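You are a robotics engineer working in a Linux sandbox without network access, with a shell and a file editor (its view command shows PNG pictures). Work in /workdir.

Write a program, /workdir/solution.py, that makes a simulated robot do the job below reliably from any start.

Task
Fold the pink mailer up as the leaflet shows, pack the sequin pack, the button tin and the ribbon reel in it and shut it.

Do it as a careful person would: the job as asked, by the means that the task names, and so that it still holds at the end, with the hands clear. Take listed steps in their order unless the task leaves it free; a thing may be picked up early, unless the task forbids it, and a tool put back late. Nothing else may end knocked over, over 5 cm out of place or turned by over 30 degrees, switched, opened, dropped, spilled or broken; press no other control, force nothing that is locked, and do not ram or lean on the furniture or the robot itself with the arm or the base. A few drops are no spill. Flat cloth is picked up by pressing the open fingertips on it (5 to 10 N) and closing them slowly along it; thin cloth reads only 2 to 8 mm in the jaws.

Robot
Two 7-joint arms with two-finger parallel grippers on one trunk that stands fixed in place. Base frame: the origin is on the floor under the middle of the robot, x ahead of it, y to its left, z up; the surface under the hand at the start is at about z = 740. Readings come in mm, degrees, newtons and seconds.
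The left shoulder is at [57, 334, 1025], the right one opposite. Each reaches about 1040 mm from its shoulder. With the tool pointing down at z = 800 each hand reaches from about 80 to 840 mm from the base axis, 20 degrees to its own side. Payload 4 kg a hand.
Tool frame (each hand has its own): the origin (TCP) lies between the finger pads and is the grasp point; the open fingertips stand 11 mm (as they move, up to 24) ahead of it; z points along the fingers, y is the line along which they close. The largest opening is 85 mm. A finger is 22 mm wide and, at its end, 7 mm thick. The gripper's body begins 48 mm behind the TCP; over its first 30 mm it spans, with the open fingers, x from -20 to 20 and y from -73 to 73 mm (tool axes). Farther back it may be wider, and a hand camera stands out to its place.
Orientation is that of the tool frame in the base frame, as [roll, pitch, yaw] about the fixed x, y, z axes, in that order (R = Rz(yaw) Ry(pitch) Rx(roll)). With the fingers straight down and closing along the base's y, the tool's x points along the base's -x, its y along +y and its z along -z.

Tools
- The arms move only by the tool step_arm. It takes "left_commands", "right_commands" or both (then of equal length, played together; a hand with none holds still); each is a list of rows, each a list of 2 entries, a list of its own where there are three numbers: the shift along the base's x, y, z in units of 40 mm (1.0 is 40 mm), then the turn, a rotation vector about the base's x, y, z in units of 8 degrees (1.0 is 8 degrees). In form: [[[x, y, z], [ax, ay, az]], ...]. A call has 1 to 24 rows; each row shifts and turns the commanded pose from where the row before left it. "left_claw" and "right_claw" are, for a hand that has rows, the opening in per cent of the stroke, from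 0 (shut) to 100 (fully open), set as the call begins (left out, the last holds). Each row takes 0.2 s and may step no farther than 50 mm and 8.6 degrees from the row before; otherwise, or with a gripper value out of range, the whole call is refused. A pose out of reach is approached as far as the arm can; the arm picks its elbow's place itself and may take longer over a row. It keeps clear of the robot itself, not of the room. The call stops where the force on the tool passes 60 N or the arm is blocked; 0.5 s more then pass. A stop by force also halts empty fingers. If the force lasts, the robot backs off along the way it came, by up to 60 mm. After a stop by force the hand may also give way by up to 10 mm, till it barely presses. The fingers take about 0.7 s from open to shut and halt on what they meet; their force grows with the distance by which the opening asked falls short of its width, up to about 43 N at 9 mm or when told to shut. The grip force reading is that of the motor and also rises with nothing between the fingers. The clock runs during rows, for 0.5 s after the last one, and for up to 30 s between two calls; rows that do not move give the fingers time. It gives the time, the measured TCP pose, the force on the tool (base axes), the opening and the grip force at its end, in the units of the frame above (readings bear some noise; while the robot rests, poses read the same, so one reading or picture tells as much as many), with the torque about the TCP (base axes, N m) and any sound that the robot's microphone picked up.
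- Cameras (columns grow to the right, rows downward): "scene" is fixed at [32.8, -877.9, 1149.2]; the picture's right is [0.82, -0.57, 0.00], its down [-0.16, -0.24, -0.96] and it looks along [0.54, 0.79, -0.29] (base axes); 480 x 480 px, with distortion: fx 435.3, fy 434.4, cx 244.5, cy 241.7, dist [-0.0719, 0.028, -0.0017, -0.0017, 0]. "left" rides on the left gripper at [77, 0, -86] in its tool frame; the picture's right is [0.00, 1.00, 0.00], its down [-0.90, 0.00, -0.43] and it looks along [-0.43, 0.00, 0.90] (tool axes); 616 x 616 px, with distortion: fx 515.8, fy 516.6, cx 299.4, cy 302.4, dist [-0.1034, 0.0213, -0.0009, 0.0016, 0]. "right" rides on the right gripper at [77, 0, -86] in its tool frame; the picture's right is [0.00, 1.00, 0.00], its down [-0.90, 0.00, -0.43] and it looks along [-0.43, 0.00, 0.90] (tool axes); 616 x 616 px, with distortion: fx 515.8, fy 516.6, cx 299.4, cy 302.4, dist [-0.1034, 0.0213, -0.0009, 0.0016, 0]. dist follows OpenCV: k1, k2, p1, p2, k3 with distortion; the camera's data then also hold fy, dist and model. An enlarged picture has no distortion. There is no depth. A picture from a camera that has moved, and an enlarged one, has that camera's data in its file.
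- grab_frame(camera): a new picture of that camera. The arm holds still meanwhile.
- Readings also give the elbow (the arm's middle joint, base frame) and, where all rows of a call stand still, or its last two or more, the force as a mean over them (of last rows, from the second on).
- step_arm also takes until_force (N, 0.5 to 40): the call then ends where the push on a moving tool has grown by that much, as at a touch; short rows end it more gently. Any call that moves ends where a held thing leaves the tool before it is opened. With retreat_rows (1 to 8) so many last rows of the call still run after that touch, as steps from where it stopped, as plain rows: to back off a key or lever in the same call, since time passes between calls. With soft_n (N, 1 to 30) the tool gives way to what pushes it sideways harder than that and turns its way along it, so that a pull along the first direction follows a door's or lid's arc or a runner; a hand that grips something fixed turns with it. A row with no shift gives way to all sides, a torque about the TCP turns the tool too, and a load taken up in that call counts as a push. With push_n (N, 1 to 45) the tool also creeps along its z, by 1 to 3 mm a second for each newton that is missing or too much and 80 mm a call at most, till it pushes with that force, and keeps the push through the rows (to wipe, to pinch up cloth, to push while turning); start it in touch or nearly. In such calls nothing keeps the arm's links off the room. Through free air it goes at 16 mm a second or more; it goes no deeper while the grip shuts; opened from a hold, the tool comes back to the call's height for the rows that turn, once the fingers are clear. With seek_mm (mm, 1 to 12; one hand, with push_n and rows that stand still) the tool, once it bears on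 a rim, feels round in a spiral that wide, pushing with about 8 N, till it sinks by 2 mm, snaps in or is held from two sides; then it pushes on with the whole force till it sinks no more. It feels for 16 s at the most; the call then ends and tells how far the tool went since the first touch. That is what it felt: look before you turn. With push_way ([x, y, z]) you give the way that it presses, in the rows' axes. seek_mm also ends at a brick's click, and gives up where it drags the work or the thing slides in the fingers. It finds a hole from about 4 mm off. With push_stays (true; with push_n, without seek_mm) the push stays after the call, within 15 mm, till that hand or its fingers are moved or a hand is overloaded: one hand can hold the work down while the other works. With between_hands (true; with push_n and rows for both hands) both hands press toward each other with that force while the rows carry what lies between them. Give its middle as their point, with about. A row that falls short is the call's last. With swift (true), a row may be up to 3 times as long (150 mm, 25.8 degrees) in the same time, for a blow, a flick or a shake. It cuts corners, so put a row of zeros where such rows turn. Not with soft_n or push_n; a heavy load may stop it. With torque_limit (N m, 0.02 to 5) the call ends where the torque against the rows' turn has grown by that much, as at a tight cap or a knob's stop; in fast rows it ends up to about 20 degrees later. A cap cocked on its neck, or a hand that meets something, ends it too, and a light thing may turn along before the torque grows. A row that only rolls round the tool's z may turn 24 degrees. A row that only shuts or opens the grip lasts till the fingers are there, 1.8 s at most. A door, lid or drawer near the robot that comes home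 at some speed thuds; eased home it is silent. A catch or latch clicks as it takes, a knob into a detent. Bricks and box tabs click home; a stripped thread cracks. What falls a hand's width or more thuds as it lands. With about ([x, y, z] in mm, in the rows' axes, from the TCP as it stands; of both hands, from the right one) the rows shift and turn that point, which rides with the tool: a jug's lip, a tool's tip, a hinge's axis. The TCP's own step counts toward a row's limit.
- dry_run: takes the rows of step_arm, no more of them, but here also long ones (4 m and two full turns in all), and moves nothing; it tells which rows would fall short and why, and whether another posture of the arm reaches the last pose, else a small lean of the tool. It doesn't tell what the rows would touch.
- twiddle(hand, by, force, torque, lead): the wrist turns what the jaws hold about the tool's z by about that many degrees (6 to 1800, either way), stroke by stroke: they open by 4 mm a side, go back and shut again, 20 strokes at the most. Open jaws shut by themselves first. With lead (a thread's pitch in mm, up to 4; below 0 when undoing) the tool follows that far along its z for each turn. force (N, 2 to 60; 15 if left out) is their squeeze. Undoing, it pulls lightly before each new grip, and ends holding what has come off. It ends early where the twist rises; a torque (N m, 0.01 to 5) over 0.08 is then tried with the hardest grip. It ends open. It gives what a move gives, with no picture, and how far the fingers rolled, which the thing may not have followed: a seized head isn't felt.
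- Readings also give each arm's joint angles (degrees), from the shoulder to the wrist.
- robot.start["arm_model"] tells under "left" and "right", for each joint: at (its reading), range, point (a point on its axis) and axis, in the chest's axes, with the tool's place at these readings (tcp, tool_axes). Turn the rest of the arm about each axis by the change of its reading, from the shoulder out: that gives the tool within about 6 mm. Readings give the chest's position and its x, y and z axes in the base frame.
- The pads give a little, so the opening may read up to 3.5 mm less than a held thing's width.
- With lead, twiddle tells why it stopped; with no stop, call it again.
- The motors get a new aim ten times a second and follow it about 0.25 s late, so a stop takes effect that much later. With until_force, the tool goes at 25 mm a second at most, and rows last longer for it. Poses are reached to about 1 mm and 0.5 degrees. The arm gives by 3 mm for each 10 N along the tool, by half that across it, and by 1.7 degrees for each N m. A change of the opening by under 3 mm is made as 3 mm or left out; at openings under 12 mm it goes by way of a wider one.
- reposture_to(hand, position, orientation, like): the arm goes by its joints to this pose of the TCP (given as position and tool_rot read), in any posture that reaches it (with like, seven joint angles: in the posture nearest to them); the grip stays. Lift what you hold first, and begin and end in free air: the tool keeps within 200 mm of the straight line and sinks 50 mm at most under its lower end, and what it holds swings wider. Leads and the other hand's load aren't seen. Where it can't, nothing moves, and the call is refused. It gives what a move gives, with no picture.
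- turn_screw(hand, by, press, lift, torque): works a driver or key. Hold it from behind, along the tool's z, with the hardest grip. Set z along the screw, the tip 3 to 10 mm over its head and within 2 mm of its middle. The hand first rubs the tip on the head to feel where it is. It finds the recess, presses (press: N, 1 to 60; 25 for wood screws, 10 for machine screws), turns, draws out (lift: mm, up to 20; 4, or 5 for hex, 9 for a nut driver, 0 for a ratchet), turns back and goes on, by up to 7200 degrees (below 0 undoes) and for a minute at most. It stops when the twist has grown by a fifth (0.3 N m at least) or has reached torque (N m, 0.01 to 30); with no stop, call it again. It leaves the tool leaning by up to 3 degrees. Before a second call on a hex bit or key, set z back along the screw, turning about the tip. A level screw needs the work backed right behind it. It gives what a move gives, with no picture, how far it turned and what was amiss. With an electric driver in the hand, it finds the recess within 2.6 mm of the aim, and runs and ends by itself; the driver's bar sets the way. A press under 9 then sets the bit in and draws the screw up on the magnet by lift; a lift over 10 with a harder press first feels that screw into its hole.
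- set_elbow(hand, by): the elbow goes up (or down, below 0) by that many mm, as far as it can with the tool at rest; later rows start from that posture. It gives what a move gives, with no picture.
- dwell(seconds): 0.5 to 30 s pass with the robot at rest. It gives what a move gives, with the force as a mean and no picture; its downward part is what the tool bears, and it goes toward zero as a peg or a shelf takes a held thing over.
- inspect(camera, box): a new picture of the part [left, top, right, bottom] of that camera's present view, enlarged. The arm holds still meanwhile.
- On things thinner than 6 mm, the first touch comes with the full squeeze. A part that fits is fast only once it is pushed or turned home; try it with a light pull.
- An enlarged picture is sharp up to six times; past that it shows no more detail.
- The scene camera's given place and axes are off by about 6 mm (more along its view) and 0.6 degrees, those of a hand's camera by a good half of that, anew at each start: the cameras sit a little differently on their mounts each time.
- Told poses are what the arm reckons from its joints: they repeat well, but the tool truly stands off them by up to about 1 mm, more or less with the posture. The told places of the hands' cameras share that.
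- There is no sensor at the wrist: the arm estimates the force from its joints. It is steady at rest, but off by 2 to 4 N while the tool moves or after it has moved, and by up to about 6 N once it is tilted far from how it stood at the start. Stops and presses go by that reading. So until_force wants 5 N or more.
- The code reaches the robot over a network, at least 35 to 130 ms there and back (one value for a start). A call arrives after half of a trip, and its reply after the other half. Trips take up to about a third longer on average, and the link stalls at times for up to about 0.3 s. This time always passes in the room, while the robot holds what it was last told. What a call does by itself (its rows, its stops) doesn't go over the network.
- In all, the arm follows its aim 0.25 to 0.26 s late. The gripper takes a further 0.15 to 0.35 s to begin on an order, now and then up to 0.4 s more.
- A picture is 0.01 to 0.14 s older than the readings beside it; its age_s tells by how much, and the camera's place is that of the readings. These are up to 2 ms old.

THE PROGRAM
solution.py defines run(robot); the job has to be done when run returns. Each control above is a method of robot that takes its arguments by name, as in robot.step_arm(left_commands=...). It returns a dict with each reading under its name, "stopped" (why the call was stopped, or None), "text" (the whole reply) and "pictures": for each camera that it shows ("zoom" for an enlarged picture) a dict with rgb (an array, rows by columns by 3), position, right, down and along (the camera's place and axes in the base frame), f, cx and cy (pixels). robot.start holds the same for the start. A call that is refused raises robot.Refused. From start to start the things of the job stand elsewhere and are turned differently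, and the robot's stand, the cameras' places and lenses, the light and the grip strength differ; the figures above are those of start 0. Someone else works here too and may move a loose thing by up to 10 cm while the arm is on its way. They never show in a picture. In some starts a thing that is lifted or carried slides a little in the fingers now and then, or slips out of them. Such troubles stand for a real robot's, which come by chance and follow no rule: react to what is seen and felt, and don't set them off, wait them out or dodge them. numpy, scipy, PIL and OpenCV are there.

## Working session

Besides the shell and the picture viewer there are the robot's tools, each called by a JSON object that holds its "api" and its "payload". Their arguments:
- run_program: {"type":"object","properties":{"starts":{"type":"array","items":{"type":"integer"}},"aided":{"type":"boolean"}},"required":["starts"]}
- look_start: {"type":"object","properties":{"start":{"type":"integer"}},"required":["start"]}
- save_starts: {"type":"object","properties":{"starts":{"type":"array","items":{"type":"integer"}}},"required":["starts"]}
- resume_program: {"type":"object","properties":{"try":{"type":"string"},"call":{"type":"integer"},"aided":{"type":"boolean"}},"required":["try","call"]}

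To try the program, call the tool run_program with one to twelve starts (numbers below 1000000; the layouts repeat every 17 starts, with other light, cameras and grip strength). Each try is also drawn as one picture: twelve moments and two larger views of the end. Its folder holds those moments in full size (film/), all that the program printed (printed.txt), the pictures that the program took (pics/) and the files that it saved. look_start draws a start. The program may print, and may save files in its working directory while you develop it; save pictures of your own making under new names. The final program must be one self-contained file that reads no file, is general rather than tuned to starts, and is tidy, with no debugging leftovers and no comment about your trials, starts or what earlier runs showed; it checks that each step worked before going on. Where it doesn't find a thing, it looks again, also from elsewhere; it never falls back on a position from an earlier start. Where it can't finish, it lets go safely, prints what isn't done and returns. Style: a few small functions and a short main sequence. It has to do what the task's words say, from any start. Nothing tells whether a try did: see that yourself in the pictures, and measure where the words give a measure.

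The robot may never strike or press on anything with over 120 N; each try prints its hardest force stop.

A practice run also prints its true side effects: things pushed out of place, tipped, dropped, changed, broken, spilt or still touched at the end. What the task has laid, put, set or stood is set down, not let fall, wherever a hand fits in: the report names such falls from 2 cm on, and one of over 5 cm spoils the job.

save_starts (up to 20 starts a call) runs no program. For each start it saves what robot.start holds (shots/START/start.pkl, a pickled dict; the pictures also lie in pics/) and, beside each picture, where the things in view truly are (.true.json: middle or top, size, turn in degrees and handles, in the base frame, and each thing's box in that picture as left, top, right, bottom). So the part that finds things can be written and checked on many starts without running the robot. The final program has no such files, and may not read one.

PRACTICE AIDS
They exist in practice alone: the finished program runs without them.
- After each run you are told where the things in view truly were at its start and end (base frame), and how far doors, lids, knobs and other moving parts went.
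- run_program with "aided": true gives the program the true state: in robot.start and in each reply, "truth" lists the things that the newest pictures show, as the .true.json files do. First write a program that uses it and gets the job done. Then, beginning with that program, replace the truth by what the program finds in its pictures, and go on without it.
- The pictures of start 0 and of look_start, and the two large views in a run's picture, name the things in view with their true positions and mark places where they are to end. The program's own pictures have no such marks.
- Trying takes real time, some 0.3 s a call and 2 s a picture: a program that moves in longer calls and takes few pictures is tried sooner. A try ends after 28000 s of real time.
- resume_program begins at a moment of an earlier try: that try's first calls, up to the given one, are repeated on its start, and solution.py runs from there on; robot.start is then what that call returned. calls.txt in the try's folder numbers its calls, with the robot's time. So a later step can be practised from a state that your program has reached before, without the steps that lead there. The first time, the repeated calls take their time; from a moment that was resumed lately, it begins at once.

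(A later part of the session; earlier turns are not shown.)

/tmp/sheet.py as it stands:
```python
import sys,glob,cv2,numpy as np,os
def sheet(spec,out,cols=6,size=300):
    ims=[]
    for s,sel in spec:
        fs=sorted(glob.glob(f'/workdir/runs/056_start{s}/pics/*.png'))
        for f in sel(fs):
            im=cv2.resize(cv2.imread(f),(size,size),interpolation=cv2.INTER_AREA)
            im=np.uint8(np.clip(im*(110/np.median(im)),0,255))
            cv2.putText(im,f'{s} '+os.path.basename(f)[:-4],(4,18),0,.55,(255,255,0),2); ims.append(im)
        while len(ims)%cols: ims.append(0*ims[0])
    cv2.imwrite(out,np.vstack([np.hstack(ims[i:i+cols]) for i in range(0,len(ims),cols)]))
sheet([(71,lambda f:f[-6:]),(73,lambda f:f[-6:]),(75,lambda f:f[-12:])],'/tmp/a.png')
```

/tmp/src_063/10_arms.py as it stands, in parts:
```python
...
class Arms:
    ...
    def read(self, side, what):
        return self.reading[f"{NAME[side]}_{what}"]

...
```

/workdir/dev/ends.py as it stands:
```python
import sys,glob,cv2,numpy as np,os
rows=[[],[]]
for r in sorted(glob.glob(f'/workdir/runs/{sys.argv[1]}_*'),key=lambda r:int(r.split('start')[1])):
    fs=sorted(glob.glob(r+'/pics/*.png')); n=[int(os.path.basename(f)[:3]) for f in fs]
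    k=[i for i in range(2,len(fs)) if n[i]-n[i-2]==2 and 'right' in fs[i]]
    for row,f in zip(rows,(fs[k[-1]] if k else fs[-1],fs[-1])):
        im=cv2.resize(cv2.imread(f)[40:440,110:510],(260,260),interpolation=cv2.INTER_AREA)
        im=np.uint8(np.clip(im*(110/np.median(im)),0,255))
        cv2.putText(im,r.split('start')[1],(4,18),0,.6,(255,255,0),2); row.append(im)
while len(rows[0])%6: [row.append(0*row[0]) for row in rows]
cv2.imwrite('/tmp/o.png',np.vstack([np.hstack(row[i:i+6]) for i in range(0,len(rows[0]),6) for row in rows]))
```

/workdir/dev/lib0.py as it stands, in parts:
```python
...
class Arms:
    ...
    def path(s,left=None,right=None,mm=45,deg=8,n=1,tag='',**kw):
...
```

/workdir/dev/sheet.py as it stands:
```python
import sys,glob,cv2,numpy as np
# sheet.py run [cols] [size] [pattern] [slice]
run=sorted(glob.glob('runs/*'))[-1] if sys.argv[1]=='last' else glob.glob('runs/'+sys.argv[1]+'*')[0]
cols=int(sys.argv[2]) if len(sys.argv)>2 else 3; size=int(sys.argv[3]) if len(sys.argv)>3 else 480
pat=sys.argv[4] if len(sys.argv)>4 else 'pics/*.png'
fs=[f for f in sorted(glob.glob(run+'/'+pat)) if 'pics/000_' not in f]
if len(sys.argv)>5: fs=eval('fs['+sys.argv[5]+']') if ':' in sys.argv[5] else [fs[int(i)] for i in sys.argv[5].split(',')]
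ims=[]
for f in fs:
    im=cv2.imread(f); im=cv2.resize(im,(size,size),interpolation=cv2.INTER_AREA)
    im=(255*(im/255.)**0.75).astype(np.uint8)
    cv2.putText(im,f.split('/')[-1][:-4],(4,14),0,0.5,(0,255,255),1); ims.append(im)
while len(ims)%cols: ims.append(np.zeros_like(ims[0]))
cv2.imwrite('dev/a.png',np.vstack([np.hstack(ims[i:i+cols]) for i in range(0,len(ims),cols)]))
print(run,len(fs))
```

```bash
cd /workdir; python3 dev/ends.py 063; cmp solution.py keep/solution_063.py && cmp solution.py runs/063_start82/solution.py && echo same; python3 - <<'E'
import difflib,glob,os,cv2,numpy as np
def L(s): return [l.split() for l in open(f'runs/063_start{s}/calls.txt')]
ref=L(87); ims=[]
for s in range(82,94):
    a=L(s)
    sm=difflib.SequenceMatcher(None,[x[3] for x in ref],[x[3] for x in a],autojunk=False)
    out=[f'{(j2-j1)-(i2-i1):+d}@{j1+1}({a[min(j1,len(a)-1)][1]}s)' for t,i1,i2,j1,j2 in sm.get_opcodes() if t!='equal' and abs((j2-j1)-(i2-i1))>=3]
    fs=[os.path.basename(f)[4] for f in sorted(glob.glob(f'runs/063_start{s}/pics/*.png'))][9:]
    seq=''.join(fs); print(s,len(a),f'{seq:>70}',' '.join(out))
E
```

```text
same
82 426                lrllrrlllllllrrrrrrrrlllllrllrllrrlllrllrrlllrllrllrrrl +22@11(16.7s) -4@261(476.2s) -5@331(572.6s)
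83 418                 lllrrlllllllrrrrrrrrlllllrllrllrrlllrllrrlllrllrllrrrl +11@15(19.6s) +34@252(461.0s) -42@348(608.7s)
84 417                 lllrrlllllllrrrrrrrrlllllrllrllrrlllrllrrlllrllrllrrrl +11@12(16.4s) -4@247(461.9s) -5@322(570.5s)
85 422                lllrrlllllllrrrrrrrrlllllrllrllrrlllrllrlrlllrllrllrrrl +11@12(18.5s) -4@252(467.6s)
86 415                 lllrrlllllllrrrrrrrrlllllrllrllrrlllrllrrlllrllrllrrrl +9@14(17.9s) -3@248(456.9s) -5@320(564.5s)
87 413                llrrlllllllrrrrrrrrllllllrllrllrrlllrllrlrlllrllrllrrrl 
88 436               lllrrlllllllrrrrrrrrlllllrllrllrrlllrllrrlllrllrllrrrrrl +11@15(18.7s) +34@252(458.4s) -42@348(604.3s) +18@407(726.0s)
89 462             lrllrrlrrlllllllrrrrrrrrlllllrllrllrrlllrllrrlllrllrllrrrl +10@13(18.7s) +46@28(42.7s) -4@292(523.8s) -5@367(627.2s)
90 426               lllrrlllllllrrrrrrrrlllllllrllrllrrlllrllrrlllrllrllrrrl +11@15(35.9s) +5@262(502.2s)
91 418                 lllrrlllllllrrrrrrrrlllllrllrllrrlllrllrrlllrllrllrrrl +11@12(17.9s) -4@248(455.1s)
92 431               lllllrrlllllllrrrrrrrrlllllrllrllrrlllrllrrlllrllrllrrrl +26@15(19.5s) -4@267(503.8s) -5@336(608.0s)
93 448             lllrlllrrlllllllrrrrrrrrlllllrllrllrrlllrllrrlllrllrllrrrl +42@12(18.4s) +34@282(524.4s) -42@378(678.4s)
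```

View /tmp/o.png

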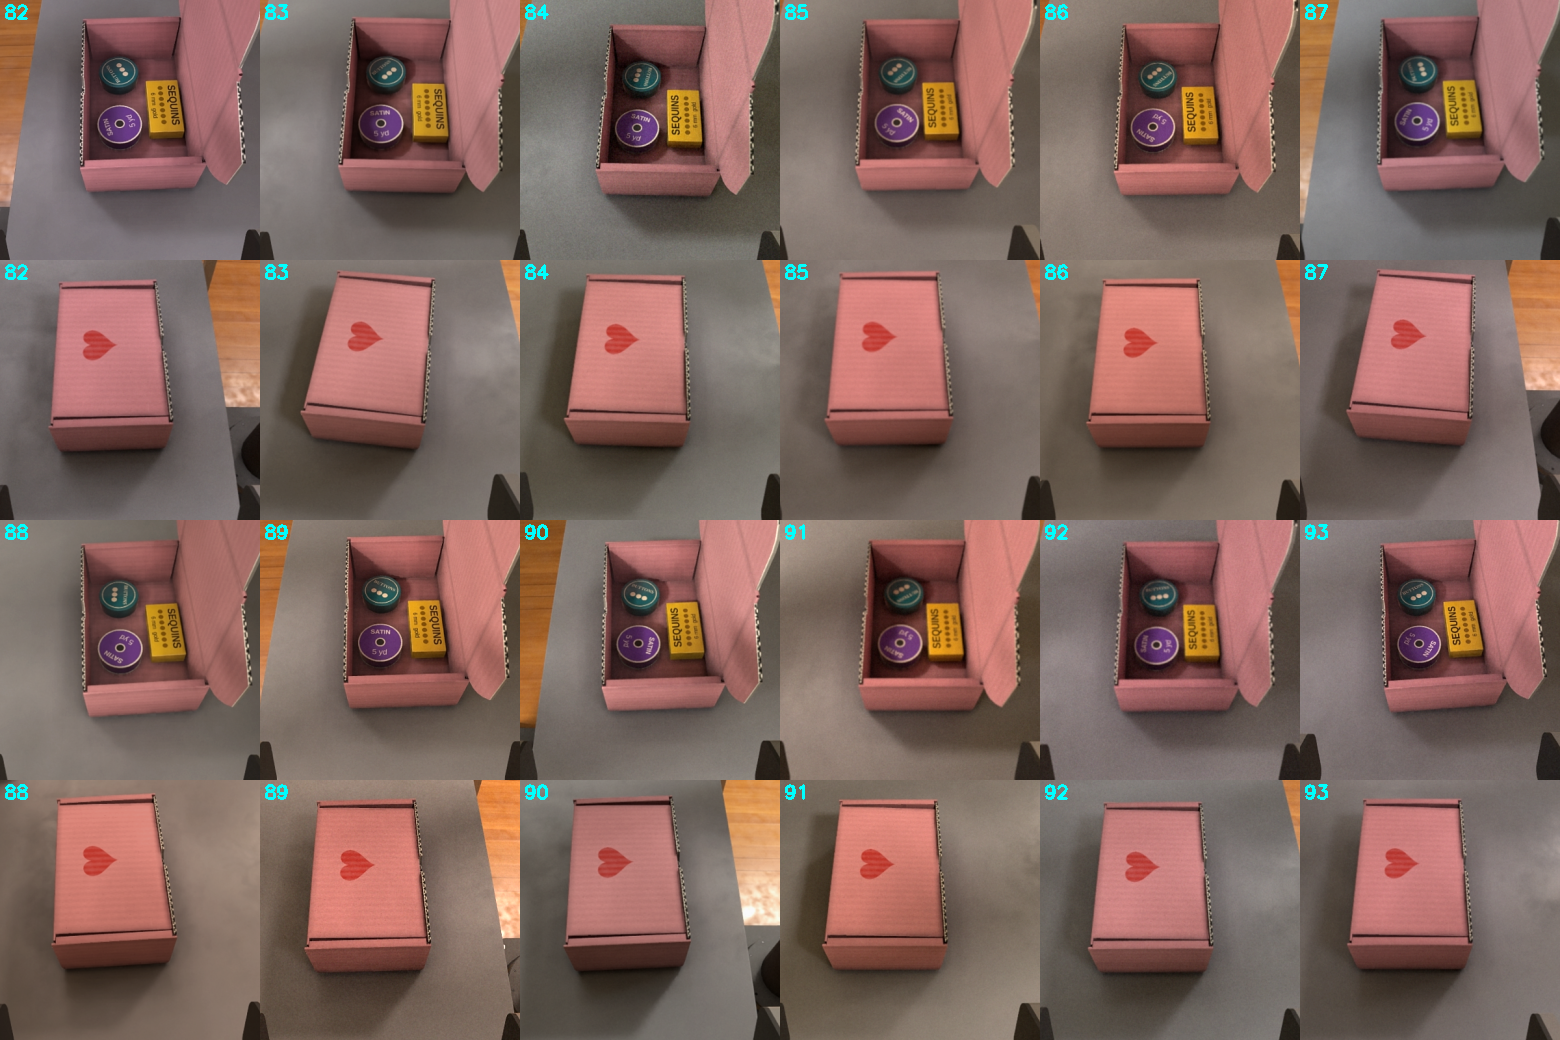

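```bash
cd /workdir && cat > /tmp/sheet3.py <<'E'
exec(open('/tmp/sheet.py').read().split("sheet([(71")[0].replace('056_start','063_start'))
sheet([(88,lambda f:f[-7:]),(90,lambda f:f[-37:-30]),(87,lambda f:f[-37:-30]),(89,lambda f:f[9:16]),(93,lambda f:f[9:16])],'/tmp/b.png',cols=7,size=260)
E
python3 /tmp/sheet3.py; for s in 88 91; do tail -n 42 runs/063_start$s/calls.txt | awk '{printf "%s:%s:%s ", $1,$2,substr($4,1,4)}'; echo; echo; done; for s in 89 93; do head -n 85 runs/063_start$s/calls.txt | awk '{printf "%s:%s ", $1,substr($4,1,4)}'; echo; echo; done
```

```text
395:699.8:step 396:701.6:step 397:703.0:repo 398:706.1:step 399:707.9:step 400:707.9:grab 401:710.8:step 402:713.1:step 403:719.4:step 404:721.7:step 405:723.0:step 406:724.2:step 407:726.0:step 408:727.2:step 409:730.2:step 410:731.5:step 411:732.9:repo 412:736.3:step 413:738.3:step 414:739.7:repo 415:739.8:grab 416:743.4:step 417:745.2:step 418:745.2:grab 419:748.0:step 420:750.3:step 421:752.4:step 422:754.2:step 423:755.8:step 424:757.6:step 425:761.1:dwel 426:762.1:step 427:764.7:step 428:765.4:step 429:766.7:repo 430:767.6:step 431:771.0:step 432:772.4:step 433:773.7:repo 434:774.7:step 435:775.4:step 436:775.5:grab 

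377:657.2:grab 378:658.6:step 379:662.0:step 380:663.3:step 381:664.0:repo 382:667.9:step 383:669.7:step 384:669.8:grab 385:671.5:step 386:675.7:step 387:681.3:dwel 388:682.8:step 389:684.5:step 390:685.9:step 391:687.2:step 392:688.0:repo 393:688.1:grab 394:689.5:step 395:692.8:step 396:694.2:step 397:695.6:repo 398:698.8:step 399:700.6:step 400:700.6:grab 401:704.0:step 402:705.1:step 403:712.0:step 404:713.8:step 405:715.5:step 406:717.2:step 407:720.8:dwel 408:721.7:step 409:725.4:step 410:726.9:step 411:728.2:repo 412:729.3:step 413:732.6:step 414:734.1:step 415:735.7:repo 416:737.4:step 417:738.1:step 418:738.2:grab 

1:step 2:repo 3:repo 4:grab 5:grab 6:step 7:grab 8:grab 9:step 10:grab 11:grab 12:step 13:grab 14:step 15:step 16:step 17:step 18:step 19:step 20:step 21:step 22:step 23:step 24:grab 25:step 26:step 27:step 28:step 29:step 30:step 31:step 32:step 33:step 34:step 35:step 36:repo 37:grab 38:step 39:step 40:step 41:step 42:step 43:grab 44:step 45:step 46:repo 47:step 48:step 49:grab 50:step 51:step 52:step 53:step 54:step 55:step 56:step 57:dwel 58:step 59:step 60:step 61:repo 62:step 63:step 64:step 65:step 66:step 67:repo 68:grab 69:step 70:step 71:step 72:step 73:repo 74:step 75:step 76:grab 77:step 78:step 79:repo 80:step 81:step 82:grab 83:step 84:step 85:step 

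1:step 2:repo 3:repo 4:grab 5:grab 6:step 7:grab 8:grab 9:step 10:grab 11:grab 12:step 13:grab 14:step 15:step 16:step 17:step 18:step 19:step 20:step 21:grab 22:step 23:step 24:step 25:grab 26:step 27:step 28:step 29:step 30:step 31:step 32:step 33:step 34:step 35:step 36:grab 37:step 38:step 39:step 40:step 41:step 42:step 43:step 44:step 45:step 46:step 47:step 48:repo 49:grab 50:step 51:step 52:step 53:step 54:step 55:step 56:grab 57:step 58:step 59:step 60:step 61:step 62:grab 63:step 64:step 65:repo 66:step 67:step 68:grab 69:step 70:step 71:step 72:step 73:step 74:step 75:step 76:dwel 77:step 78:step 79:step 80:repo 81:step 82:step 83:step 84:step 85:step 
```

View /tmp/b.png

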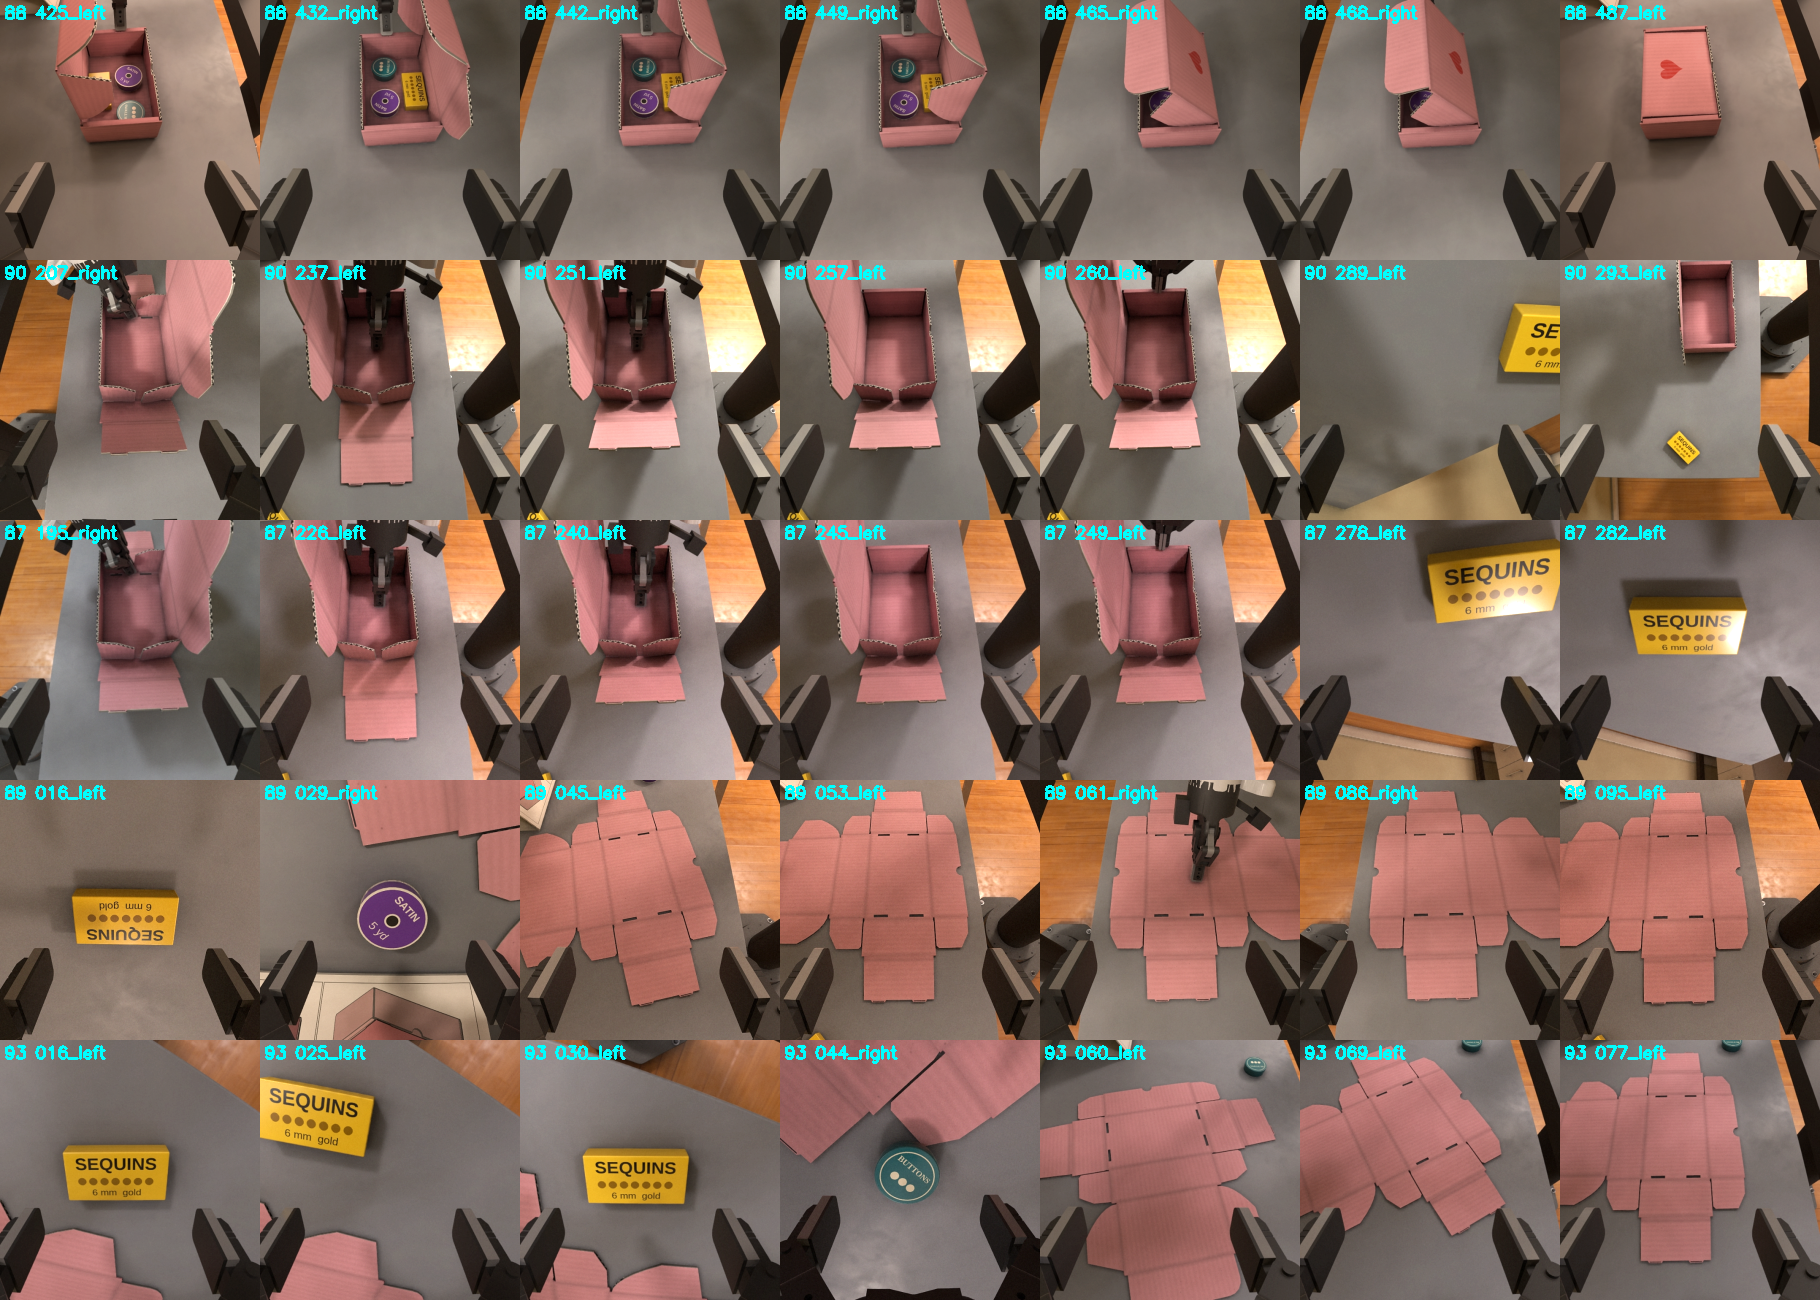

